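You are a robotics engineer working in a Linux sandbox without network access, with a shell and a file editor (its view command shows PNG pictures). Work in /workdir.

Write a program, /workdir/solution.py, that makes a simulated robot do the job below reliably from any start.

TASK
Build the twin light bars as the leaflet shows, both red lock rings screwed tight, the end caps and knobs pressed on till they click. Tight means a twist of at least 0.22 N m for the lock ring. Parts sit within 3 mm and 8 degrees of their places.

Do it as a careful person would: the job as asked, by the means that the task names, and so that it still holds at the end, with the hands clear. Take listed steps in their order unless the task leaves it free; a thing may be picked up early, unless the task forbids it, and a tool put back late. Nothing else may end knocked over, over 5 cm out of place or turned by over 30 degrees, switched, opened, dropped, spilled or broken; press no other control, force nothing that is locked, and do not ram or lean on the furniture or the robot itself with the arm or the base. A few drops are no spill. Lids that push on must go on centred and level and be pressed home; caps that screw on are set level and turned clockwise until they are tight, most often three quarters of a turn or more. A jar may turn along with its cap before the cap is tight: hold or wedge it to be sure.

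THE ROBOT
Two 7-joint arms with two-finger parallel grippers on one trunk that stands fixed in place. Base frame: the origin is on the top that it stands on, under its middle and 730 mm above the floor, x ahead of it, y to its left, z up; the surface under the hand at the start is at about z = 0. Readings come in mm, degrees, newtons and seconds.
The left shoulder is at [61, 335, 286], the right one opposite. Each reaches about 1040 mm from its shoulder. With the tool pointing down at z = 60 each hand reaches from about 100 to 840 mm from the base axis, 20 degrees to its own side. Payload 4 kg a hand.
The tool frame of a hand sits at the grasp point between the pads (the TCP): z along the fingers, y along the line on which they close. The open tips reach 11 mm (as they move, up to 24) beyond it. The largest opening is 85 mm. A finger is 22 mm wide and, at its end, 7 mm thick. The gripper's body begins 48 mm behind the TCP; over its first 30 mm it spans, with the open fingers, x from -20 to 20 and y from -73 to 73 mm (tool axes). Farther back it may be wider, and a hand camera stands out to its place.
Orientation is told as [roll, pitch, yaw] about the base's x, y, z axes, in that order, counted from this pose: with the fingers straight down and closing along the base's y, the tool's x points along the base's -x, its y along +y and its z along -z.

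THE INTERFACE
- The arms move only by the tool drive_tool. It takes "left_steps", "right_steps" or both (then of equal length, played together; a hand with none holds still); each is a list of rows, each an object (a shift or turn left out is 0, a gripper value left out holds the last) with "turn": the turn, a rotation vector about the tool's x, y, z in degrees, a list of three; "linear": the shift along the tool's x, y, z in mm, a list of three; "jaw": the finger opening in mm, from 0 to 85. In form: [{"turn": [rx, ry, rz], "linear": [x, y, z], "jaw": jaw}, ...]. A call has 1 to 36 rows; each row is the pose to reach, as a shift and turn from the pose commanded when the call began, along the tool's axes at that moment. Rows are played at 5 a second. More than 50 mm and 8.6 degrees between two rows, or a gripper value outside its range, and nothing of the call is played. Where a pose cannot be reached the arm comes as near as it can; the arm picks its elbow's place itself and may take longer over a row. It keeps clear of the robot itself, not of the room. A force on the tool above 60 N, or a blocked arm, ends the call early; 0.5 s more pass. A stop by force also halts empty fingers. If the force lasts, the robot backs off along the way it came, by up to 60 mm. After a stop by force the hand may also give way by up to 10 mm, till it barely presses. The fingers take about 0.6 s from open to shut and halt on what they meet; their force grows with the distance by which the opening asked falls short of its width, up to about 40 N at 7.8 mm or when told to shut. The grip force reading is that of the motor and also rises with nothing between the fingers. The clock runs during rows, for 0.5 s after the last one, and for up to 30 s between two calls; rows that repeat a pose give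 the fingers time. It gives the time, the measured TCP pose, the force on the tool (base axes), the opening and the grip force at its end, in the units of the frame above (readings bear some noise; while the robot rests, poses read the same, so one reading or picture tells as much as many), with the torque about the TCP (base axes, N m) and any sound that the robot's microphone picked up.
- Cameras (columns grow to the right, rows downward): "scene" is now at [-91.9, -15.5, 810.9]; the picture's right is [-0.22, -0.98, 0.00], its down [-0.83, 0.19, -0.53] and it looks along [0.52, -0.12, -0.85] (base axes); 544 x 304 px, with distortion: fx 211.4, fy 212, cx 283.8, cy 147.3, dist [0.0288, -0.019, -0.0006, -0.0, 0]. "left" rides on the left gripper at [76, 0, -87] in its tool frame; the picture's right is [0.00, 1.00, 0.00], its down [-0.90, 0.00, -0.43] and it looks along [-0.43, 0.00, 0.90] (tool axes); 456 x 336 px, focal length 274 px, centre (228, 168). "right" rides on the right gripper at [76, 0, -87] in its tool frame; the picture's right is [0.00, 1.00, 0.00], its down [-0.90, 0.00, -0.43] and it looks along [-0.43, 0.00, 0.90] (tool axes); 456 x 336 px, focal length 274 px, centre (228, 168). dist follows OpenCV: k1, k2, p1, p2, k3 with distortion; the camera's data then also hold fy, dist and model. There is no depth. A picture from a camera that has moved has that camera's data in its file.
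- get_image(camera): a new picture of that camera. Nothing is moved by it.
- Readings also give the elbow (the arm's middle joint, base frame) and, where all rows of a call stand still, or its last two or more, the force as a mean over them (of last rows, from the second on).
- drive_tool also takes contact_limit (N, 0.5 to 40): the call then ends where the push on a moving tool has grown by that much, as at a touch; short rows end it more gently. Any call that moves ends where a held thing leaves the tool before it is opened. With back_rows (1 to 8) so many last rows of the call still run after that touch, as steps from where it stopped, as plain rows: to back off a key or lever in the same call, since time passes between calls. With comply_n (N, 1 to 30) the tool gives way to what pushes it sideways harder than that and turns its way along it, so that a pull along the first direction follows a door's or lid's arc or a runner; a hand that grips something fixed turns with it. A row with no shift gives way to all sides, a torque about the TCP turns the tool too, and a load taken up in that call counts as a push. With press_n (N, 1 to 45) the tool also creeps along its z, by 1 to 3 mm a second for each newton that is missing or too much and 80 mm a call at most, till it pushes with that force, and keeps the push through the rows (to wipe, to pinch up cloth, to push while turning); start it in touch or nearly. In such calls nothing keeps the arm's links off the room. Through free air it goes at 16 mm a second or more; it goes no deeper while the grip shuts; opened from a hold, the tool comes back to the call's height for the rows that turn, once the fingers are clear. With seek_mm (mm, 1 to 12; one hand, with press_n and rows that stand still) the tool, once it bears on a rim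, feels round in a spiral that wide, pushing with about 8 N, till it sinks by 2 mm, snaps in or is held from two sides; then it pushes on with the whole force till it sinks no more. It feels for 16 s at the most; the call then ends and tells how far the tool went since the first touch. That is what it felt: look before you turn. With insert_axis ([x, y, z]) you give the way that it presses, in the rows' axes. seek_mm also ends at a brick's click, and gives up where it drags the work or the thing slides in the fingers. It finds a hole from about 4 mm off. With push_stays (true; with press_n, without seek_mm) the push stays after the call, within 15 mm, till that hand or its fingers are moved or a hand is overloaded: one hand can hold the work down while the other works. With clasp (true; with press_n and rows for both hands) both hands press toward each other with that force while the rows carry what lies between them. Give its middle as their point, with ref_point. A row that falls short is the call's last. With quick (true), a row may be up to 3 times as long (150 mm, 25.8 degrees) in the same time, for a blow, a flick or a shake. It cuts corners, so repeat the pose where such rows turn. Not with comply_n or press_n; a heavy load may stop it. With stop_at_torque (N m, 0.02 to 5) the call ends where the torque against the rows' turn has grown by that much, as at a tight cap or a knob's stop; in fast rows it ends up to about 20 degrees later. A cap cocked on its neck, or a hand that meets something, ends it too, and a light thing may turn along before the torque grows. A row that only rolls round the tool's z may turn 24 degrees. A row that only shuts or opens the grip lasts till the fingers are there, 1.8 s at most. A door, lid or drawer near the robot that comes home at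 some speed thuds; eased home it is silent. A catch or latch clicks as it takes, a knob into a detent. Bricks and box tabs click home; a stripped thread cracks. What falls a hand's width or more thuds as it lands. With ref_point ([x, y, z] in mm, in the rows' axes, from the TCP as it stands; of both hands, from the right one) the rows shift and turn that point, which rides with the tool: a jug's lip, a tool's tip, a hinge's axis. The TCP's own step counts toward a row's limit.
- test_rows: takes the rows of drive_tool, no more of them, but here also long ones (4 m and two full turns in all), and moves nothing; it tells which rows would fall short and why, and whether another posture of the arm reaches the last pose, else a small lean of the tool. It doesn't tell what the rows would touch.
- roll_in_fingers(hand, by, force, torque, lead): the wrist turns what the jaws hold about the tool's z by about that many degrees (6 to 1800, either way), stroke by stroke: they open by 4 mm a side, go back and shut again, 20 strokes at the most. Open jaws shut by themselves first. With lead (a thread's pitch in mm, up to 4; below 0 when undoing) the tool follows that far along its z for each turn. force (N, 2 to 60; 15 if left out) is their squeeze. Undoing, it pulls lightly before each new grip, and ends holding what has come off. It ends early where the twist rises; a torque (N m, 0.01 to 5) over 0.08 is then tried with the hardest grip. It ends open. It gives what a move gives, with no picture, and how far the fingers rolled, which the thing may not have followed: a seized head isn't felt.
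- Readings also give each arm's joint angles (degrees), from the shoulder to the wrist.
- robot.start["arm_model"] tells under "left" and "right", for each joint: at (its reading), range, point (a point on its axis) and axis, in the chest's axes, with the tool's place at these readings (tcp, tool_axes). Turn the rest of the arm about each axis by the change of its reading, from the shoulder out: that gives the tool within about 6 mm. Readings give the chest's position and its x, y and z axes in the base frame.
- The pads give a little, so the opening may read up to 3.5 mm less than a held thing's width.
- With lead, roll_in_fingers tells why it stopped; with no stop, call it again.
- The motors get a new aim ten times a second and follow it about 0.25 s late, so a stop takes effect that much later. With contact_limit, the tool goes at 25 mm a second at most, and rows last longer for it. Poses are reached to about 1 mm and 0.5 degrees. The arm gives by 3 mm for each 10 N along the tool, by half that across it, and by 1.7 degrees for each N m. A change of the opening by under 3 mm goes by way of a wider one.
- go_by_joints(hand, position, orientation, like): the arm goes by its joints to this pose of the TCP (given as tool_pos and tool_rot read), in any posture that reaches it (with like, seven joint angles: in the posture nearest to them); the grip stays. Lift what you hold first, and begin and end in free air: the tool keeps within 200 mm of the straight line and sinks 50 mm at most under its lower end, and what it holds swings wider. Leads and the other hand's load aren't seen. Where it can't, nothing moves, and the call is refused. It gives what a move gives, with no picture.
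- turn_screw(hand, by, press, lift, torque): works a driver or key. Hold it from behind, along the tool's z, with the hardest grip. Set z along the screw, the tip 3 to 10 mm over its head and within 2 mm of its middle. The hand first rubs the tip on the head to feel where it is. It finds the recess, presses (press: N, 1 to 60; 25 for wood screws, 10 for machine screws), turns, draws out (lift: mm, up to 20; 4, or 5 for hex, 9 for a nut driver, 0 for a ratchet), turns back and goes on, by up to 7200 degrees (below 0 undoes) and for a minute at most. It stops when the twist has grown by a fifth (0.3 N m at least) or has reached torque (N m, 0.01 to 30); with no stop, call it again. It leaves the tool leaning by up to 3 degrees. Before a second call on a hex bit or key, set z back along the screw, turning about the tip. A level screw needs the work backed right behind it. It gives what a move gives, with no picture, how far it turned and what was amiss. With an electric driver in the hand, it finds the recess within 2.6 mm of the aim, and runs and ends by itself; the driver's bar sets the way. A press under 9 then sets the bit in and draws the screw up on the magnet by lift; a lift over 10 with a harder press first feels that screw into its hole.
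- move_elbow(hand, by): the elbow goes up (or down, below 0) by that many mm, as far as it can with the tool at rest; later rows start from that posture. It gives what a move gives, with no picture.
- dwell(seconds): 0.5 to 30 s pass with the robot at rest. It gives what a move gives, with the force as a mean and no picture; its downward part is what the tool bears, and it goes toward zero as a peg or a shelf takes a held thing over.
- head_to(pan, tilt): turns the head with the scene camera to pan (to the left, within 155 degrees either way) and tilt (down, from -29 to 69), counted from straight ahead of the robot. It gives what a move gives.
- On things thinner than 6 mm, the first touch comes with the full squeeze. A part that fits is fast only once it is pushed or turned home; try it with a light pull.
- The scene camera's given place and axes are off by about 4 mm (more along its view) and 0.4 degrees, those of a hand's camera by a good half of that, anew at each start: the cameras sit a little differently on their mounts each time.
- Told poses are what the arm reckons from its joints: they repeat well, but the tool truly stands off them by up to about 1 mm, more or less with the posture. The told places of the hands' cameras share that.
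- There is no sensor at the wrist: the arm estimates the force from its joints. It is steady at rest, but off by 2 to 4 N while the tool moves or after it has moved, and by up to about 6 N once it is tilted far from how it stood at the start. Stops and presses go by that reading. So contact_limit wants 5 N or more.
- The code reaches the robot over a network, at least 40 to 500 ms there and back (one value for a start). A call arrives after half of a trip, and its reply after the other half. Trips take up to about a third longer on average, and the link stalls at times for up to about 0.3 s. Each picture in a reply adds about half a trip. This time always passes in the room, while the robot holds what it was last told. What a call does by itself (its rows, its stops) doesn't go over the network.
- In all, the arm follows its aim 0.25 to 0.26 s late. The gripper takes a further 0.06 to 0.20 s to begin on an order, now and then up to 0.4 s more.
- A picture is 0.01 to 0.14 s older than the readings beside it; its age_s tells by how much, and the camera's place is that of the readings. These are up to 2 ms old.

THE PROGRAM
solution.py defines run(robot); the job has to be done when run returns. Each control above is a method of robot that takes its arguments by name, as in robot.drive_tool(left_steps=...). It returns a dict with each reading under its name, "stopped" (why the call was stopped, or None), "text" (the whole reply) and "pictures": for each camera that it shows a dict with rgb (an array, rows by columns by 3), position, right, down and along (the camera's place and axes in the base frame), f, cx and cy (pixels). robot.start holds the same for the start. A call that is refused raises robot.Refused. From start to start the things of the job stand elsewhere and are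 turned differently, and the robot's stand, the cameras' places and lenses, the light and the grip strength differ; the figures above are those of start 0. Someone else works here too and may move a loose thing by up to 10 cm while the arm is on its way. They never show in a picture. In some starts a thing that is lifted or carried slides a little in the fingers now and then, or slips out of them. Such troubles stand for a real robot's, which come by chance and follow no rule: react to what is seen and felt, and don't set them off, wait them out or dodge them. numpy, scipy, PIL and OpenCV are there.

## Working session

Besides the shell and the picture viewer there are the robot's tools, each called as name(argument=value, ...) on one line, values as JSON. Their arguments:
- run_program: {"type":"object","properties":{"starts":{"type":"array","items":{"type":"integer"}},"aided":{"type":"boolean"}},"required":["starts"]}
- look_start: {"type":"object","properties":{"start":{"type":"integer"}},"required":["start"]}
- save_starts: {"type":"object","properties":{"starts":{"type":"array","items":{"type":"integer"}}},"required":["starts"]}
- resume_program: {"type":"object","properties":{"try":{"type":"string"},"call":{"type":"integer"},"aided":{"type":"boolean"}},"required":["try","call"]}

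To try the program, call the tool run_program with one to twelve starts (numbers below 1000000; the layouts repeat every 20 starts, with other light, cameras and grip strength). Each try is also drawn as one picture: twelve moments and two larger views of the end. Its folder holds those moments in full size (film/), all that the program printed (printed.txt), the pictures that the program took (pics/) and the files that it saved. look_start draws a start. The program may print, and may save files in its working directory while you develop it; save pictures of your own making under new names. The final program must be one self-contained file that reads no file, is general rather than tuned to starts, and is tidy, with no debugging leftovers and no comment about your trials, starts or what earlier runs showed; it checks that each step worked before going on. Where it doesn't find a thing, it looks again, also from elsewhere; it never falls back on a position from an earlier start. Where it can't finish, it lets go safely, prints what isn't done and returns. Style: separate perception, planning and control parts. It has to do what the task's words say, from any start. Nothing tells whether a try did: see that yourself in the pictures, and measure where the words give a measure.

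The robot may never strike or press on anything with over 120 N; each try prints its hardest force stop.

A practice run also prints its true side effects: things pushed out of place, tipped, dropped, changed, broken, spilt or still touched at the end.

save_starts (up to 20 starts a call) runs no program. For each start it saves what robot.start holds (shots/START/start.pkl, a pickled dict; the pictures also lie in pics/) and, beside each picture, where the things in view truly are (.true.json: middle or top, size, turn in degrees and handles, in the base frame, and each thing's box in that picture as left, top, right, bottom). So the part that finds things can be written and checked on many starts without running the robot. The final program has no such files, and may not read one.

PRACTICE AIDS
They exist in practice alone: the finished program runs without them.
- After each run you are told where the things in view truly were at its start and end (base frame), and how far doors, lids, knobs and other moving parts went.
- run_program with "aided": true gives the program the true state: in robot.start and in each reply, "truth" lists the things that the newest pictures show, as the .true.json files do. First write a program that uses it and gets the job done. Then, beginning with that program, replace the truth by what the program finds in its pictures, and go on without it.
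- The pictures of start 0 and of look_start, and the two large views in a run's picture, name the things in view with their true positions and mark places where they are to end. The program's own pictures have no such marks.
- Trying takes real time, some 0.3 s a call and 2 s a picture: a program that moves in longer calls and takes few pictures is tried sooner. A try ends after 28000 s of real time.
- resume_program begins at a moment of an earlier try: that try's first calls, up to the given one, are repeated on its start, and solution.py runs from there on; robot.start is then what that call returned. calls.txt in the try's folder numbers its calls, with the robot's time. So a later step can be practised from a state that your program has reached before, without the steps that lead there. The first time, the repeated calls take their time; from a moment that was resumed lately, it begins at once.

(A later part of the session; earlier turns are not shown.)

```bash
cd /workdir/dev; cat src/d_find.py
```

```text
CELL, BARE = 2.5, -50.0
CORNER = np.array([-60.0, -620])
GRID = CORNER + CELL * np.indices((336, 496)).transpose(1, 2, 0)
NUDGES = np.array(list(product(range(-12, 13, 2), range(-12, 13, 2), [0])))
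LEVELS = (8, 16, 26, 36, 48, 62, 80, 103, 132, 160, 185, 210, 235, 260)


def likely_spots(views, patch, levels, ceiling=np.inf, grid=GRID):
    """The places under a ceiling where the pictures agree on a lone patch of a colour, from the best down."""
    colour, points = patch
    size = np.clip(length(points[:, :2] - points[:, :2].mean(0)).mean(), 3, 15) / CELL
    levels, scores = [z for z in levels if z < np.max(ceiling)] or levels[:1], []
    for z in levels:
        level = np.dstack([grid, np.full(grid.shape[:2], z)])
        votes, shown = sum(view.likeness(colour, view.project(level)) for view in views)
        share = votes / (shown + 0.5)
        lone = cv2.GaussianBlur(share, (0, 0), size) - cv2.GaussianBlur(share, (0, 0), 3 * size)
        scores.append(lone * (z < ceiling))
    score = np.max(scores, axis=0)
    peaks = (score == ndimage.maximum_filter(score, 7)) & (score > 0.02)
    spots = np.c_[grid[peaks], np.take(levels, np.argmax(scores, axis=0)[peaks])]
    return list(spots[np.argsort(-score[peaks])])


def colour_match(views, kind, poses):
    """For each pose, how well the pictures show the kind's colours there."""
    shares = []
    for colour, points in kind.patches:
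        places = carry(np.array(poses), points)
        votes, shown = sum(view.likeness(colour, view.project(places)) for view in views).mean(2)
        shares.append((votes + 0.001) / (shown + 0.05))
    return np.prod(shares, axis=0) ** (1 / len(shares))


def showing(views, part, share=0.5):
    """The views that show at least this share of a part."""
    return [view for view in views if sample(view.clear, view.project(part.points)).mean() >= share]


def fit_part(views, part, spread, reaches):
    """Refines a part's pose along the base's axes and about its middle, and weighs its colours there."""
    fit = fit_pose(views, part.kind.shape, part.pose, spread, pose_of(part.middle), reaches=reaches)
    return replace(fit, colour=colour_match(views, part.kind, [fit.pose])[0]) if views else fit


def guesses(views, part, yaws):
    """Poses near a part's, shifted on the level and turned by one of the yaws, that show its colours."""
    kind = part.kind
    poses = np.array([turned_about(carry(part.pose, kind.anchor), (0, 0, yaw)) @ part.pose for yaw in yaws])
    best = poses[colour_match(views, kind, poses).argmax()]
    matches = colour_match(views, kind, [shifted(best, nudge) for nudge in NUDGES])
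    if matches.max() < 0.25:
        return []
    poses = shifted(poses, NUDGES[matches > 0.95 * matches.max()].mean(0))
    matches = colour_match(views, kind, poses)
    starts = np.roll(np.arange(len(poses)), -matches.argmax())[::1 if kind.extent > 150 else 8]
    return list(poses[starts[matches[starts] >= 0.7 * matches.max()]])


def settle(views, part, play=360):
    """Fits of a part as it rests, near where it is thought to be and with its yaw within the play."""
    period = min(part.kind.symmetry if part.stands else 360, play)
    poses = [part.pose] + guesses(views, part, np.arange(-period / 2, period / 2 + 0.1, 3))
    views = showing(views, Part(part.kind, poses[-1]))
    spread = (3, 3, 0, 0, 0, 10 if period else 0)
    return [fit_part(views, Part(part.kind, pose), spread, (5, 3, 2, 2)) for pose in poses]


def best_of(fits):
    return max(fits, key=lambda fit: fit.score, default=Fit())


def search(views, kind, count):
    """Fits of a kind standing on the table, from the best down."""
    spots = likely_spots(views, kind.patches[0], kind.anchor[2:])[:count + 6]
    fits = [best_of(settle(views, Part(kind, pose_of(spot - kind.anchor)))) for spot in spots]
    return sorted(fits, key=lambda fit: -fit.score)


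@lru_cache
def tumbled(kind):
    """All ways in which a part may lie, with its anchor at the origin."""
    rolls = (0, 90) if kind is BATTERY else (0,)
    return np.array([upright(yaw=yaw) @ pose_of(turn=(0, tilt, 0)) @ upright(yaw=roll) @ pose_of(-kind.anchor)
                     for yaw, tilt, roll in product(np.arange(0, 360, 7.5), np.arange(0, 181, 7.5), rolls)])


def tumbled_guesses(views, kind, spot):
    """Unlike poses in any orientation that show a kind's colours around a spot, from the likeliest down."""
    poses = shifted(tumbled(kind), spot)
    for stride in (10, 10, 6, 4, 4):
        nudges = stride * np.vstack([np.eye(3), -np.eye(3), np.zeros(3)])
        matches = np.array([colour_match(views, kind, shifted(poses, nudge)) for nudge in nudges])
        pulls = (matches / matches.max(0)) ** 20
        poses[:, :3, 3] += (pulls / pulls.sum(0)).T @ nudges
        lowest = poses[:, 2, 3] + (poses[:, 2, :3] @ kind.shape.corners.T).min(1)
        gap = lowest - DECK * (lowest > DECK - 8)
        poses[:, 2, 3] -= gap * (gap < 12)
    lies_flat = np.abs(np.sin(2 * np.arccos(poses[:, 2, 2].clip(-1, 1)))) < 0.1
    rank = colour_match(views, kind, poses) * (1 + 0.1 * lies_flat)
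    landmarks = carry(poses, kind.shape.corners if kind is BATTERY else box([0], [0], (-kind.extent, kind.extent)))
    chosen, least = [], max(0.5 * rank.max(), 0.2)
    while len(chosen) < 40 and rank.max() > least:
        chosen.append(rank.argmax())
        rank[length(landmarks - landmarks[chosen[-1]]).max(1) < 9] = 0
    return poses[chosen]


def fit_tumbled(views, kind, poses):
    """Fits a part freely from each of the poses, then tries the best of them the other ways up."""
    def refine(pose, turn=0):
        part = Part(kind, pose @ turned_about(kind.middle, (turn, 0, 0)))
        return fit_part(views, part, (4, 4, 4, 10, 10, 10), (6, 4, 3, 2, 2, 1.5))

    best = max(map(refine, poses), key=lambda fit: fit.evidence)
    best = max((refine(best.pose, turn) for turn in (0, 90, 180, 270)), key=lambda fit: fit.evidence)
    if not kind.shape.marks:
        return best
    marks = Shape(kind.shape.solids, kind.shape.marks, marks_only=True)
    note("marks", *[round(fit_pose(views, marks, f.pose, (0.3,) * 3 + (0,) * 3, reaches=(1.5, 1.5)).evidence, 1) for f in (best, refine(best.pose, 180))])  #DEV
    return max(best, refine(best.pose, 180),
               key=lambda fit: fit_pose(views, marks, fit.pose, (0.3, 0.3, 0.3, 0, 0, 0), reaches=(1.5, 1.5)).evidence)


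def raised_points(views):
    """Points on whatever stands up from the table, by stereo between pictures from nearby places."""
    first, details = views[0], [view.detail() for view in views]
    levels = first.pose[2, 3] * (1 - 1 / np.arange(0.96, 3.6, 0.02))
    costs = np.zeros((len(levels), *first.clear.shape), np.float32)
    for cost, level in zip(costs, levels):
        for view, detail in zip(views[1:], details[1:]):
            unlike = cv2.absdiff(first.borrow(view, detail, level), details[0])
            hidden = 1 - first.clear * first.borrow(view, view.clear, level)
            cost += cv2.blur(cv2.transform(unlike, np.ones((1, 3))) + 10 * hidden, (5, 5))
    best = np.array([row.argmin(0) for row in costs.swapaxes(0, 1)])
    least, shared = costs.min(0), costs[0] < 3
    for number, cost in enumerate(costs):
        cost[abs(best - number) <= 4] = np.inf
    sure = (least + 0.01 < 0.6 * costs.min(0)) & shared & (levels[best] > 8)
    index = np.where(sure, best, -1).astype(np.int16)
    cv2.filterSpeckles(index, -1, 25, 1)
    return first.on_level(np.argwhere(index >= 0)[:, ::-1], levels[index[index >= 0]][:, None])


def follow_load(view, load):
    """Refines the pose of a part between the pads, and tells whether it still sits as it was gripped."""
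    pads = view.tool @ pose_of((0, 0, 15))
    poses = [view.tool @ raised(load.pose, slide) for slide in (0, -6, 6)]
    fit, *slid = (fit_pose([view], load.kind.shape, pose, (1, 0, 0.3, 0, 0.2, 0), pads) for pose in poses)
    note("held", (inverse(view.tool) @ fit.pose - load.pose)[[0, 2], 3], round(fit.support, 2))  #DEV
    view.fits.append((load.kind.name, fit.pose))  #DEV
    if fit.support < max(0.75 * load.kind.clarity, best_of(slid).support):
        return False
    load.pose = inverse(view.tool) @ fit.pose
    return True
```

```bash
cd /workdir/dev; cat src/a_head.py src/b_kit.py
```

```text
"""Builds the twin light bars: finds the kit, then fits its parts in the leaflet's order.

The file has four parts: the shapes of the kit and the hand, perception, planning
and control. Lengths are in mm, angles in degrees, and poses are 4x4 matrices.
"""
from contextlib import suppress
from copy import copy
from dataclasses import dataclass, replace
from functools import lru_cache, partial
from itertools import combinations, product

import cv2
import numpy as np
from scipy import ndimage
from scipy.spatial.transform import Rotation

# =============================================================================
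# Shapes
# =============================================================================


def pose_of(position=(0, 0, 0), turn=(0, 0, 0)):
    """The pose at a position, turned by a rotation vector."""
    pose = np.eye(4)
    pose[:3, :3] = cv2.Rodrigues(np.radians(np.asarray(turn, float)))[0]
    pose[:3, 3] = position
    return pose


def upright(x=0.0, y=0.0, z=0.0, yaw=0.0):
    return pose_of((x, y, z), (0, 0, yaw))


def shifted(pose, shift):
    return pose_of(shift) @ pose


def raised(pose, height):
    return shifted(pose, (0, 0, height))


def inverse(pose):
    return np.linalg.inv(pose)


def carry(pose, points):
    """Points given in a pose's frame, or in those of a stack of poses, in the frame outside."""
    return np.asarray(points, float) @ np.swapaxes(pose[..., :3, :3], -1, -2) + (
        pose[:3, 3] if pose.ndim == 2 else pose[:, None, :3, 3])


def turn_of(pose):
    return Rotation.from_matrix(pose[:3, :3]).as_rotvec(degrees=True)


def yaw_of(pose):
    return np.degrees(np.arctan2(pose[1, 0], pose[0, 0]))


def lean_of(pose):
    """The angle between a pose's z axis and the vertical."""
    return np.degrees(np.arccos(np.clip(pose[2, 2], -1, 1)))


def wrapped(angle, period=360.0):
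    return (angle + period / 2) % period - period / 2


def length(vectors):
    return np.linalg.norm(vectors, axis=-1)


def angle_between(a, b):
    return np.degrees(np.arccos(np.clip(((a[:3, :3] * b[:3, :3]).sum() - 1) / 2, -1, 1)))


def turned_about(point, turn):
    """The motion that turns by a rotation vector about a point."""
    return pose_of(point, turn) @ pose_of(np.negative(point))


def apart(a, b):
    """The level distance between two poses."""
    return length(a[:2, 3] - b[:2, 3])


def circle(radius, z, at=(0, 0)):
    count = 36 if radius > 8 else 12
    angles = np.arange(count) * 2 * np.pi / count
    radius = radius / np.sqrt(np.cos(np.pi / count))
    return np.c_[at[0] + radius * np.cos(angles), at[1] + radius * np.sin(angles), np.full(count, z)]


def rectangle(size_x, size_y, z, at=(0, 0)):
    corners = np.array([[1, -1], [1, 1], [-1, 1], [-1, -1]]) * [size_x / 2, size_y / 2]
    return np.c_[corners + at, np.full(4, z)]


def square(size, z, at=(0, 0)):
    return rectangle(size, size, z, at)


class Solid:
    """A convex body, lofted through level outlines from the lowest to the highest."""

    def __init__(self, *outlines):
        self.outlines = np.array(outlines, float)
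        self.corners = self.outlines.reshape(-1, 3)
        lower, upper = self.outlines[:-1], self.outlines[1:]
        sides = np.cross(np.roll(lower, -1, axis=1) - lower, upper - lower)
        self.sides = sides / length(sides)[..., None]
        self.normals = np.vstack([self.sides.reshape(-1, 3), [[0, 0, -1], [0, 0, 1]]])
        anchors = np.vstack([lower.reshape(-1, 3), lower[0, :1], upper[-1, :1]])
        self.offsets = (self.normals * anchors).sum(1)

    def edges(self):
        """Yields each edge's two ends and the normals of the two faces that meet there."""
        count = self.outlines.shape[1]
        flat = np.tile([0.0, 0, 1], (1, count, 1))
        faces = np.concatenate([-flat, self.sides, flat])
        for level, i in product(range(len(self.outlines)), range(count)):
            ring = self.outlines[level]
            yield ring[i], ring[(i + 1) % count], faces[level, i], faces[level + 1, i]
            if level:
                yield self.outlines[level - 1, i], ring[i], faces[level, i - 1], faces[level, i]

    def contains(self, points):
        return (points @ self.normals.T < self.offsets).all(-1)

    def hides(self, points, eye):
        """Which of the points this body hides from the eye."""
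        outside = points @ self.normals.T - self.offsets + 0.1
        rate = (eye - points) @ self.normals.T
        crossing = -outside / np.where(np.abs(rate) < 1e-9, 1e-9, rate)
        enter = np.where(rate < 0, crossing, 0).max(1)
        leave = np.where(rate >= 0, crossing, 1).min(1)
        return enter < leave


class Shape:
    """Solids and flat marks, with points sampled along all their edges.

    A mark shows from the side from which it runs anticlockwise. An edge shows
    within the outline where its faces meet at the crease angle or more.
    """

    def __init__(self, solids, marks=(), crease=72, marks_only=False):
        self.solids, self.marks = list(solids), list(marks)
        self.corners = np.vstack([solid.corners for solid in self.solids])
        edges = [] if marks_only else [edge for solid in self.solids for edge in solid.edges()]
        for mark in self.marks:
            face = np.cross(mark[1] - mark[0], mark[2] - mark[1])
            edges += [(a, b, face, (0, 0, 0)) for a, b in zip(mark, np.roll(mark, -1, 0))]
        samples = []
        for start, end, face_a, face_b in edges:
            size = length(end - start)
            count = 1 if size < 3.2 else int(min(size, 2.2 * np.sqrt(size)))
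            for share in (np.arange(count) + 0.8) / (count + 0.6):
                samples.append((start + share * (end - start), (end - start) / size, face_a, face_b))
        self.points, self.tangents, self.face_a, self.face_b = np.array(samples).transpose(1, 0, 2)
        self.sharp = (self.face_a * self.face_b).sum(1) < np.cos(np.radians(crease))

    def visible_edges(self, eye):
        """The points and directions of the outline and the creases that the eye sees."""
        sight = eye - self.points
        front_a, front_b = (self.face_a * sight).sum(1) > 0, (self.face_b * sight).sum(1) > 0
        index = np.flatnonzero((front_a != front_b) | (front_a & self.sharp))
        for solid in self.solids:
            index = index[~solid.hides(self.points[index], eye)]
        return self.points[index], self.tangents[index]

    def placed(self, pose):
        solids = [Solid(*carry(pose, solid.outlines)) for solid in self.solids]
        return Shape(solids, [carry(pose, mark) for mark in self.marks])

    def __add__(self, other):
        return Shape(self.solids + other.solids, self.marks + other.marks)


def turned_body(*profile, at=(0, 0)):
    return Solid(*(circle(radius, z, at) for radius, z in profile))


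def square_body(*profile, at=(0, 0)):
    return Solid(*(square(size, z, at) for size, z in profile))


def box(xs, ys, zs):
    return np.array(list(product(xs, ys, zs)), float)


def wire_points(hulls):
    """Points along the lines between the corners of each hull."""
    pairs = [pair for hull in hulls for pair in combinations(hull, 2)]
    return np.vstack([np.linspace(a, b, int(length(a - b) / 5) + 2) for a, b in pairs])


@dataclass(eq=False)
class Kind:
    """A sort of part. Its frame lies in the middle of its base, with z up as it is fitted."""
    name: str
    shape: Shape
    patches: list  # (colour, points) that tell it from other things, the most telling first
    clarity: float  # the score that it reaches at least where it is plainly seen
    symmetry: int = 0  # the turn about z after which it is the same; 0 where it is round
    width: float = 0  # between the pads, in the usual grip
    grip_height: float = 0  # of the TCP over the base, in the usual grip
    holds: tuple = ()  # (height, yaw, width) of all places where it can be pinched across its axis
    entry: float = 0  # how far it goes down from the top of its peg or well
    clicks: bool = False

    @property
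    def height(self):
        return self.shape.corners[:, 2].max()

    @property
    def middle(self):
        return np.array([0, 0, self.height / 2])

    @property
    def anchor(self):
        """The middle of its most telling patch."""
        return self.patches[0][1].mean(0)

    @property
    def extent(self):
        """How far it reaches from its anchor."""
        return length(self.shape.corners - self.anchor).max()


def dots(radius, *heights, at=(0, 0)):
    return np.vstack([circle(1, z) * (radius, radius, 1) + (*at, 0) for z in heights])


STUDS = ((-95, 0), (95, 0))
BLUE_SHAFT, WHITE_SHAFT, WELL = (-28, -25), (28, -25), (0, 17)
DECK = 28
PEG = Shape([square_body((7.8, 14), (7.8, 23.6), (5.2, 26))], crease=15)

PLINTH = Kind(
    "plinth",
    Shape([Solid(rectangle(259, 89.2, 1.4), rectangle(259, 89.2, 26.7), rectangle(256.4, 86.6, DECK))]
          + [turned_body((13.65, DECK), (13.65, 39.8), at=at) for at in STUDS]
          + [square_body((5.9, 39.8), (5.9, 45.3), (3.6, 47), at=at) for at in STUDS]
          + [turned_body((3, DECK), (3, 37.5), (2, 39), at=at) for at in (BLUE_SHAFT, WHITE_SHAFT)],
          [circle(12.7, DECK, BLUE_SHAFT), circle(12.7, DECK, WHITE_SHAFT), rectangle(56.6, 36.6, DECK, WELL)]),
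    [("blue", dots(8, DECK, at=BLUE_SHAFT))]
    + [("dark", dots(3, DECK, at=corner[:2])) for corner in rectangle(236, 68, DECK)]
    + [("pale", dots(8, DECK, at=WHITE_SHAFT))],
    clarity=0.2, symmetry=360)
BATTERY = Kind(
    "battery pack",
    Shape([Solid(rectangle(51, 31, 0), rectangle(56, 36, 2.8), rectangle(56, 36, 28.7), rectangle(53.4, 33.4, 30))],
          [rectangle(2.5, 20, 30, (x, 0)) for x in (-10, 10)]),
    [("yellow", box((-24, -15, 15, 24), (-14, 0, 14), (4, 26)))],
    clarity=0.55, symmetry=180, width=36, grip_height=41, entry=16,
    holds=tuple((z, yaw, width) for z in (8, 15, 22) for yaw, width in ((0, 36), (90, 56))))
WHITE_KNOB = Kind(
    "white knob",
    Shape([turned_body((9.9, 0), (9.9, 14.8), (8.8, 16))], [circle(3.1, 0)[::-1]]),
    [("white", dots(5, 12))],
    clarity=0.48, width=19.6, grip_height=27, entry=10, clicks=True, holds=((1.5, 0, 19.6), (14.5, 0, 19.6)))
BLUE_KNOB = replace(WHITE_KNOB, name="blue knob", patches=[("blue", dots(7, 3, 13))], clarity=0.58)
ADAPTER = Kind(
    "foot adapter",
    Shape([turned_body((12.9, 0), (12.9, 3.1)), turned_body((10.5, 3.1), (10.5, 12.6), (9.4, 14)), *PEG.solids]),
    [("brass", dots(2.5, 18, 23)), ("pale", dots(9, 12))],
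    clarity=0.4, symmetry=90, width=20.8, grip_height=28.5, entry=7, holds=((3, 0, 25.8),))
RING = Kind(
    "lock ring",
    Shape([turned_body((18.8, 0), (18.8, 16))], [circle(10.8, 16), circle(13.8, 0)[::-1]]),
    [("red", dots(16, 3, 13))],
    clarity=0.48, width=37.6, grip_height=25, entry=35, holds=((1, 0, 37.6), (8, 0, 37.6), (15, 0, 37.6)))
STICK = Kind(
    "light stick",
    Shape([turned_body((14, 0), (14, 16)), square_body((15.2, 16), (15.2, 91.6), (11.2, 95.8)),
           square_body((7.8, 95.8), (7.8, 105.6), (5.2, 108))]),
    [("brass", dots(2.5, 103)), ("black", dots(11, 11)), ("pale", dots(5, 35, 75))],
    clarity=0.36, symmetry=90, width=15.2, grip_height=95, entry=12, holds=((8, 0, 28), (55, 0, 15.2), (80, 0, 15.2)))
TUBE = Kind(
    "diffuser tube",
    Shape([turned_body((14, 0), (14, 78.5))], [circle(11, 78.5), circle(11, 0)[::-1]]),
    [("sky", dots(12, *np.linspace(3, 75.5, 6))[::2])],
    clarity=0.45, width=27.6, grip_height=75, entry=92, holds=((15, 0, 27.6), (39, 0, 27.6), (63, 0, 27.6)))
CAP = Kind(
    "end cap",
    Shape([turned_body((14, 0), (14, 16), (11, 19))], [circle(5.7, 0)[::-1]]),
    [("black", dots(10, 4, 14))],
    clarity=0.55, width=27.6, grip_height=27, entry=12, clicks=True, holds=((1, 0, 27.6), (8, 0, 27.6), (15, 0, 27.6)))
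KINDS = (STICK, TUBE, BATTERY, RING, ADAPTER, CAP, BLUE_KNOB, WHITE_KNOB)


@dataclass(eq=False)
class Part:
    kind: Kind
    pose: np.ndarray

    def placed(self, pose):
        return Part(self.kind, pose @ self.pose)

    def hulls(self):
        return [carry(self.pose, solid.corners) for solid in self.kind.shape.solids]

    @property
    def middle(self):
        return carry(self.pose, self.kind.middle)

    @property
    def points(self):
        return carry(self.pose, self.kind.shape.points)

    @property
    def stands(self):
        """Whether it is upright on the table."""
        return lean_of(self.pose) < 9 and abs(self.pose[2, 3]) < 3.5


@dataclass(eq=False)
class Load(Part):
    """A part in the fingers, with its pose in the tool's frame and its width between the pads."""
    width: float


# Every part in its place on the plinth, in the leaflet's order.
TOWER = ((ADAPTER, 40), (RING, 31.2), (STICK, 54), (TUBE, 70), (STICK, 150), (TUBE, 166), (CAP, 246))
SEATS = [Part(BATTERY, upright(*WELL, 12.3)),
         Part(WHITE_KNOB, upright(*WHITE_SHAFT, 29)),
         Part(BLUE_KNOB, upright(*BLUE_SHAFT, 29)),
         *(Part(kind, upright(*at, z)) for kind, z in TOWER for at in STUDS)]
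THREAD_LENGTH, THREAD_LEAD, TIGHT_TWIST = 5.6, 2.0, 0.22
SEATED = 3.5

COLUMNS, COLUMN_RADIUS = np.array([(60, 330), (0, 0), (60, -330)]), 62
DOWN = np.diag([-1.0, 1, -1, 1])
CAMERA_MOUNT = pose_of((75.7, 0, -86.7), (0, -25.49, 0)) @ upright(yaw=90)
SIGHT_LINES = np.linspace([CAMERA_MOUNT[:3, 3]], [(0, -8, 15), (0, 8, 15)], 20).reshape(-1, 3)  # to between the pads
WIDE_OPEN = 85


def tip_reach(opening):
    """How far the fingertips stand beyond the TCP at this opening."""
    return np.interp(opening, (0, 20, 40, 60, 75, 85), (24.2, 23.8, 22.2, 18.8, 14.8, 11))


@lru_cache
def finger_hulls(opening):
    """The corners, in the tool's frame, of the fingertips and of the links behind them."""
    inner, tip = min(opening, WIDE_OPEN) / 2, tip_reach(opening)
    profiles = ((11, ((inner, tip), (inner + 8.5, tip), (inner + 13, tip - 42), (inner, tip - 42))),
                (15, ((inner + 3, tip - 37), (inner + 32, tip - 44), (68, tip - 100), (40, tip - 104))),
                (20, ((inner, tip - 47), (inner + 12, tip - 50), (32, -75), (0, -75))))
    return np.array([[(x, side * y, z) for x in (-half, half) for y, z in profile]
                     for half, profile in profiles for side in (1, -1)])


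@lru_cache
def hand_points(opening):
    """Points over the fingers, the cameras and the wrist, in the tool's frame."""
    housings = [box((63, 97), (-14, 14), (-114, -84)), box((36, 70), (-5, 5), (-125, -103)),
                box((-55, -30), (-19, 19), (-120, -84)), box((36, 70), (-46, 46), (-175, -146))]
    wrist = [circle(38 if z > -215 else 48, z) for z in range(-100, -340, -10)] + [circle(28, -100)]
    return np.unique(np.round(np.vstack([wire_points([*finger_hulls(opening), *housings]), *wrist])), axis=0)
```

```bash
cd /workdir/dev; cat src/e_depth.py src/f_reach.py
```

```text
def cells_of(points):
    cells = np.round((points[..., :2] - CORNER) / CELL).astype(np.int32)
    return np.clip(cells, 0, np.array(GRID.shape[:2]) - 1)


def disc(radius):
    reach = int(radius / CELL)
    return np.uint8(length(np.indices((2 * reach + 1,) * 2).T - reach) <= reach + 0.3)


def stamp(heights, hull, height):
    """Sets the cells under a convex hull to a height."""
    cv2.fillConvexPoly(heights, cv2.convexHull(np.int32(cells_of(hull)[:, ::-1])), float(height))


def hulls_of(parts):
    return [hull for part in parts for hull in part.hulls()]


def heights_of(parts):
    """A map of how high the parts stand."""
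    heights = np.full(GRID.shape[:2], BARE, np.float32)
    for hull in sorted(hulls_of(parts), key=lambda hull: hull[:, 2].max()):
        stamp(heights, hull, hull[:, 2].max())
    return heights


def shape_of(parts):
    shapes = [part.kind.shape.placed(part.pose) for part in parts]
    return sum(shapes[1:], shapes[0])


def unblocked(view, target, others):
    """A view without whatever of the others stands between the camera and the target."""
    core = (0.8 * target.points + 0.2 * target.middle)[::3]
    hulls = []
    for other in others:
        points, eye = (carry(inverse(other.pose), place) for place in (core, view.pose[:3, 3]))
        hulls += [carry(other.pose, solid.corners) for solid in other.kind.shape.solids
                  if other is not target and solid.hides(points, eye).any() and not solid.contains(points).any()]
    return view.without(hulls)


class Bench:
    """What is known of the table: the plinth, the parts on and around it, and the heights of all else."""

    def __init__(self):
        self.plinth = None
        self.fitted, self.loose = [], []
        self.clutter = heights_of([])
        self.work_area = np.zeros(GRID.shape[:2], np.uint8)
        self.last_seen = {}

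    def built(self):
        return [self.plinth] + [seat.placed(self.plinth.pose) for seat in self.fitted] if self.plinth else []

    def known(self):
        return self.built() + self.loose

    def assembly(self):
        """The plinth and everything that is fitted to it, as one part."""
        return Part(replace(PLINTH, shape=shape_of([Part(PLINTH, np.eye(4))] + self.fitted)), self.plinth.pose)

    def below(self, seat):
        """The fitted parts that this seat stands on."""
        return [other for other in self.fitted if apart(other.pose, seat.pose) < 1]

    def lacking(self, kind):
        """How many parts of a kind are neither fitted nor known to be loose."""
        return sum(part.kind is kind for part in SEATS) - sum(part.kind is kind for part in self.fitted + self.loose)

    def forget(self, part):
        """Takes a part off the list of the loose ones, and keeps its place as one to look for it."""
        self.last_seen[part.kind] = part.middle
        if part in self.loose:
            self.loose.remove(part)

    def ceiling(self, kind):
        """A map of how high a stray part may reach; it isn't sought far away, among other things or on the robot."""
        near = CELL * ndimage.distance_transform_edt(self.work_area == 0) < 160
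        heaps, _ = ndimage.label(cv2.morphologyEx(np.uint8(self.clutter > 0), cv2.MORPH_CLOSE, disc(40)))
        foreign = (heaps > 0) & (np.bincount(heaps.ravel())[heaps] > (80 / CELL) ** 2)
        free = ~foreign & (length(GRID[:, :, None] - COLUMNS).min(2) > COLUMN_RADIUS - 10)
        return (cv2.dilate(heights_of(self.known()), disc(10)).clip(0) + kind.height + 11) * (near & free)

    # ---- From views of the whole table

    def find_plinth(self, rounds):
        """Finds the bare plinth in the best of some rounds of pictures, and tells whether it did."""
        best = best_of(fit for views in rounds for fit in search(views, PLINTH, 0))
        note("plinth found", round(best.score, 2))  #DEV
        self.plinth = Part(PLINTH, best.pose) if best.score > PLINTH.clarity else None
        return self.plinth is not None

    def calibrate(self, views):
        """Gives the camera's true place on the hand, from views of the bare plinth from several sides."""
        def mount(values):
            return CAMERA_MOUNT @ pose_of(values[:3], values[3:6])

        def plinth(values):
            return self.plinth.pose @ upright(values[6], values[7], 0, values[8])

        fit = fit_edges(views, PLINTH.shape, lambda values, view: inverse(view.tool @ mount(values)) @ plinth(values),
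                        (3, 3, 4, 0.5, 0.5, 0.5, 5, 5, 3), reaches=(8, 8, 6, 4, 3, 2, 2, 1.5, 1.5))
        note("mount", fit.values, round(fit.support, 2))  #DEV
        if fit.support < 0.5:
            return None
        self.plinth.pose = plinth(fit.values)
        return mount(fit.values)

    def take_stock(self, views):
        """Finds the parts that stand on the table, the tall ones first as they may hide the others."""
        self.loose = []
        for kind in KINDS:
            for fit in search([view.without(hulls_of(self.known()), 1) for view in views], kind, self.lacking(kind)):
                if fit.score > 0.25: note("found" if self.lacking(kind) and fit.score > kind.clarity else "spare", kind.name, fit.pose[:3, 3], round(fit.score, 2))  #DEV
                alone = all(apart(fit.pose, part.pose) > 18 for part in self.loose)
                if self.lacking(kind) and fit.score > kind.clarity and alone:
                    self.loose.append(Part(kind, fit.pose))
        stamp(self.work_area, np.vstack(hulls_of(self.known())), 1)

    def map_clutter(self, rounds):
        """Takes the heights of everything that is no part of the kit."""
        for first, *others in zip(*rounds):
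            points = raised_points([first.without(hulls_of(self.known()), 6), *others])
            np.maximum.at(self.clutter, tuple(cells_of(points).T), points[:, 2])
        self.clutter = cv2.morphologyEx(self.clutter, cv2.MORPH_CLOSE, disc(20))

    def review(self, views):
        """Follows the plinth if it was moved, and forgets the loose parts that are no longer in their places."""
        whole = self.assembly()
        fit = best_of(settle(views, whole, play=12))
        if fit.score < 2 * PLINTH.clarity:
            fit = best_of([fit] + search(views, whole.kind, 0))
        note("review plinth", fit.pose[:2, 3] - whole.pose[:2, 3], round(fit.score, 2))  #DEV
        if fit.score > 1.5 * PLINTH.clarity:
            self.plinth.pose = fit.pose
        for part in list(self.loose):
            seeing = [unblocked(view, part, self.known()) for view in showing(views, part)]
            fit = fit_part(seeing, part, (1, 1, 0, 0, 0, 0), (3, 2, 2))
            if fit.score < 0.85 * part.kind.clarity or not part.stands:
                note("review gone", part.kind.name, part.pose[:3, 3], round(fit.score, 2))  #DEV
                self.forget(part)

    def suspects(self, views, first_views, kind):
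        """Places to look closely for a missing part: where it may stand, and where its colours have appeared."""
        views = [view.without(hulls_of(self.known()[1:]), 1) for view in views]
        changes = [view.changed_since(first) for view, first in zip(views, first_views)]
        ceiling = self.ceiling(kind)
        rankings = [likely_spots(changes, patch, LEVELS, ceiling) for patch in kind.patches]
        standing = [Part(kind, fit.pose) for fit in search(views, kind, 24) if fit.score > 0.7 * kind.clarity]
        spots = [part.middle for part in standing if ceiling[tuple(cells_of(part.middle))] and self.overlap(part) < 0.3]
        for rank in range(self.lacking(kind) + 2):
            spots += [ranking[rank] for ranking in rankings if rank < len(ranking)]
        for spot in (self.last_seen.get(kind, self.plinth.middle), self.plinth.middle):
            spots.append(np.append(spot[:2], max(ceiling[tuple(cells_of(spot))] - kind.height, 10)))
        note("suspects", kind.name, *np.round(spots).astype(int))  #DEV
        return [spot for i, spot in enumerate(spots) if all(length(spot - other) > 30 for other in spots[:i])]

    # ---- From close views

    def overlap(self, part):
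        """The share of a supposed part that lies within things already known; the battery may lie in its well."""
        if part.kind is BATTERY:
            return 0
        points = carry(part.pose, np.vstack([points for _, points in part.kind.patches]))
        inside = [solid.contains(carry(inverse(other.pose), points))
                  for other in self.known() for solid in other.kind.shape.solids]
        return np.any(inside, axis=0).mean()

    def rests(self, part):
        """Whether a supposed part comes down to the table or to something known."""
        under = cv2.dilate(heights_of(self.known()), disc(5))[tuple(cells_of(part.points).T)]
        return -5 < part.points[:, 2].min() < max(under.max(), 0) + 5

    def identify(self, views, kind, spot):
        """Looks for a part that lies in any way near a spot, and lists it as loose if it is there."""
        reach = int((45 + kind.extent) / CELL)
        window = tuple(slice(max(cell - reach, 0), cell + reach) for cell in cells_of(spot))
        for place in likely_spots(views, kind.patches[0], LEVELS, self.ceiling(kind)[window], GRID[window])[:4]:
            poses = tumbled_guesses(views, kind, place)
            if len(poses) == 0 or self.overlap(Part(kind, poses[0])) > 0.6:
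                continue
            fit = fit_tumbled([unblocked(view, Part(kind, poses[0]), self.known()) for view in views], kind, poses)
            part = Part(kind, fit.pose)
            if kind is TUBE and lean_of(part.pose) > 90:
                part.pose = part.pose @ turned_about(kind.middle, (180, 0, 0))
            note("identify", kind.name, part.middle, "lean", round(lean_of(part.pose)), round(fit.support, 2), round(fit.colour, 2), "overlap", round(self.overlap(part), 2), round(fit.score, 2))  #DEV
            plausible = self.overlap(part) < 0.3 and self.rests(part) and len(showing(views, part)) > 1
            if plausible and fit.score > 0.75 * kind.clarity:
                if part.stands:
                    part.pose = upright(*part.middle[:2], 0, yaw_of(part.pose))
                for view in views: view.fits.append((kind.name, part.pose))  #DEV
                for hull in part.hulls():
                    stamp(self.clutter, hull, BARE)
                self.loose.append(part)
                return True
        return False

    def locate(self, view, part):
        """Brings a loose part's pose up to date, and tells how well it is seen: from 1 up, plainly."""
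        fits = settle([unblocked(view, part, self.known())], part, play=90 if part.stands else 6)
        if part.kind is WHITE_KNOB:  # in the hand's shadow it is the table's grey; faint edges in its known place do
            fits[0].support *= 1.6
        fit = max(fits, key=lambda fit: fit.support * (3 + fit.colour))
        plainness = fit.support / (0.8 * part.kind.clarity)
        if part.kind is ADAPTER and part.stands:
            peg = fit_pose([view], PEG, fit.pose, (0.5, 0.5, 0, 0, 0, 8), reaches=(2, 2, 1.5, 1.5, 1.5))
            fit.pose = upright(*fit.pose[:3, 3], yaw_of(peg.pose))
        note("locate", part.kind.name, fit.pose[:3, 3], fit.pose[:2, 3] - part.pose[:2, 3], round(angle_between(fit.pose, part.pose)), round(fit.colour, 2), round(fit.support, 2))  #DEV
        view.fits.append((part.kind.name, fit.pose))  #DEV
        if plainness > 1:
            part.pose = fit.pose
        return plainness

    def follow_plinth(self, view):
        """Brings the plinth's pose up to date, and tells whether it is seen."""
        view = unblocked(view, self.plinth, self.loose)
        fit = fit_pose([view], self.assembly().kind.shape, self.plinth.pose, (3, 3, 0, 0, 0, 1))
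        note("plinth", fit.pose[:2, 3] - self.plinth.pose[:2, 3], round(yaw_of(fit.pose), 2), round(fit.support, 2))  #DEV
        view.fits.append(("plinth", fit.pose))  #DEV
        if fit.support > LEAST_SUPPORT:
            self.plinth.pose = fit.pose
        return fit.support > LEAST_SUPPORT

    def sight(self, view, seat):
        """Where a seat is, by the plinth and by the parts right under it; None if the plinth isn't seen."""
        if not self.follow_plinth(view):
            return None
        if not self.below(seat):
            return self.plinth.pose @ seat.pose
        fit = fit_pose([unblocked(view, self.plinth, self.loose)], shape_of(self.below(seat)[-2:]), self.plinth.pose,
                       (1, 1, 0, 0, 0, 0), reaches=(3, 2, 1.5, 1.5))
        note("tower", fit.pose[:2, 3] - self.plinth.pose[:2, 3], round(fit.support, 2))  #DEV
        view.fits += [(p.kind.name, fit.pose @ p.pose) for p in self.below(seat)[-2:]]  #DEV
        return (fit if fit.support > LEAST_SUPPORT else self.plinth).pose @ seat.pose

    def check_seat(self, view, seat):
        """Lists a part as fitted or not by whether it is seen on its seat, and gives the gap under it."""
        kind, place = seat.kind, self.plinth.pose @ seat.pose
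        best = max((fit_part([view], Part(kind, raised(place, gap)), (0.3, 0.3, 3, 0, 0, 0), (4, 3, 2, 2, 1.5))
                    for gap in (0, 5, 10)), key=lambda fit: fit.support)
        note("seated", kind.name, best.pose[:3, 3] - place[:3, 3], round(best.colour, 2), round(best.support, 2))  #DEV
        view.fits.append((kind.name, best.pose))  #DEV
        seen = best.support > LEAST_SUPPORT and best.score > 0.6 * kind.clarity
        gap = best.pose[2, 3] - place[2, 3] if seen else np.inf
        if seat in self.fitted:
            self.fitted.remove(seat)
            self.forget(Part(kind, place))
        if gap < SEATED + (THREAD_LENGTH if kind is RING else kind.entry * kind.clicks):
            self.fitted.append(seat)
        return gap


# =============================================================================
# Planning
# =============================================================================

SIDES = {"left": 1, "right": -1}
SHOULDER = np.array([60.0, 330, 286])
UPPER_ARM, FOREARM, WRIST_TO_TCP = 421.0, 314.5, 309.5

# Tool poses (x, y, z, yaw, tilt) of the left arm; the right arm's are their mirror images.
LOOKOUTS = ((340, 270, 310, 125, -10), (290, 40, 310, 140, -10), (400, 170, 310, 80, 0), (440, 210, 310, 25, 0),
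            (330, 80, 310, 0, 0), (440, 60, 380, 10, -25), (430, 390, 380, 15, -25))
FAR_LOOKOUTS = ((350, -150, 310, 40, 30), (300, -150, 310, 60, 20), (400, -150, 380, 80, 40), (440, -100, 380, 100, 40),
                (440, -250, 380, 100, 40), (200, -200, 380, 140, 40), (350, -150, 310, 240, -10))
STEREO_STEPS = ((0, 0), (45, 0), (0, -45))
PARKED, PARKED_JOINTS = (380, 470, 370, 120, 0), [-88, 21, -88, 90, 21, 89, 60]
PARKED_WIDE = (270, 610, 420, 150, 0)


def tool_pose(x, y, z, yaw, tilt=0.0):
    """The tool pointing down, then tilted about its closing line (camera upward)."""
    return upright(x, y, z, yaw) @ pose_of(turn=(0, tilt, 0)) @ DOWN


def own_side(side, x, y, z, yaw, tilt):
    return tool_pose(x, SIDES[side] * y, z, SIDES[side] * yaw, tilt)


def shoulder_of(side):
    return SHOULDER * (1, SIDES[side], 1)


def wrist_of(tool):
    return tool[:3, 3] - WRIST_TO_TCP * tool[:3, 2]


def straightened(tool, elbow):
    """The tool swung about the wrist, part of the way toward the forearm's line and never lower."""
    forearm = wrist_of(tool) - elbow
    swung = turned_about(wrist_of(tool), 45 * np.cross(tool[:3, 2], forearm / length(forearm))) @ tool
    return raised(swung, max(tool[2, 3] - swung[2, 3], 0))


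class Posture:
    """An arm with its elbow up and its tool at a pose."""

    def __init__(self, side, tool):
        self.wrist = wrist_of(tool)
        line = self.wrist - shoulder_of(side)
        self.span = length(line)
        line /= self.span
        level = length(line[:2])
        ahead = np.array([line[0], line[1], 0]) / level
        self.bearing = np.degrees(np.arccos(ahead[0]))
        self.out = SIDES[side] * np.array([-ahead[1], ahead[0], 0])
        self.up = (0, 0, level) - line[2] * ahead
        span = min(max(self.span, 150), 730)
        along = (UPPER_ARM ** 2 - FOREARM ** 2 + span ** 2) / (2 * span)
        upper_arm = along * line + np.sqrt(UPPER_ARM ** 2 - along ** 2) * self.up
        self.elbow = shoulder_of(side) + upper_arm
        self.lead = upper_arm @ ahead  # near zero, the shoulder may flip over
        forearm = (self.wrist - self.elbow) / length(self.wrist - self.elbow)
        in_tool = forearm @ tool[:3, :3]
        inward = forearm[2] * ahead - (0, 0, forearm @ ahead)
        self.bend, self.roll, self.twist = np.degrees(np.arctan2(
            (length(in_tool[:2]), -SIDES[side] * in_tool[1], tool[:3, 2] @ self.out),
            (in_tool[2], in_tool[0], tool[:3, 2] @ inward)))

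    def swivel(self, elbow):
        """The angle by which an elbow has swung outward from the raised one."""
        return np.degrees(np.arctan2((elbow - self.wrist) @ self.out, (elbow - self.wrist) @ self.up))

    def strain(self):
        """A cost for how near the arm is to its limits; infinite beyond them."""
        used = np.array([(self.span - 660) / 60, (300 - self.span) / 45, (90 - self.lead) / 130, (self.bend - 98) / 16,
                         (20 - self.bend) / 21, (abs(self.roll) - 120) / 48, (abs(self.twist) - 90) / 50,
                         (self.bearing - 95) / 30]).clip(0)
        return 2 * used @ used + self.span / 1000 + abs(self.roll) / 500 if used.max() < 1 else np.inf

    def forearm_points(self):
        return (np.linspace(self.wrist, self.elbow, 8)[:, None] + dots(45, -25)).reshape(-1, 3)


def lean_and_yaw(tool):
    """Splits a tool's orientation into a turn about the vertical and a lean after it."""
    axis = np.cross(tool[:3, 2], (0, 0, 1))
    lean = axis / (length(axis) + 1e-12) * lean_of(tool @ DOWN)
    return lean, yaw_of(pose_of(turn=-lean) @ tool @ DOWN)


def line_between(start, goal, stride, full_turns=0):
    """Poses from start to goal, at most a stride and a row's turn apart."""
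    (lean, yaw), (end_lean, end_yaw) = lean_and_yaw(start), lean_and_yaw(goal)
    shift, turn = goal[:3, 3] - start[:3, 3], wrapped(end_yaw - yaw) + 360 * full_turns
    count = int(max(length(shift) / stride, (abs(turn) + length(end_lean - lean)) / 8.3)) + 1
    return [pose_of(start[:3, 3] + share * shift, lean + share * (end_lean - lean))
            @ upright(yaw=yaw + share * turn) @ DOWN for share in np.arange(1, count + 1) / count]


def route_between(side, start, goal, full_turns):
    """Poses from start to goal that go round the arm's own column."""
    def radial(pose):
        return (wrist_of(pose) - shoulder_of(side)) * (1, 1, 0)

    least = min(length(radial(start)), length(radial(goal)), 380)
    return [start] + [shifted(pose, radial(pose) * max(least / length(radial(pose)) - 1, 0))
                      for pose in line_between(start, goal, 32, full_turns)]


def roll_after(side, poses):
    """How far the wrist is wound up once the tool has gone through these poses."""
    return abs(np.unwrap([Posture(side, pose).roll for pose in poses], period=360)[-1])
```

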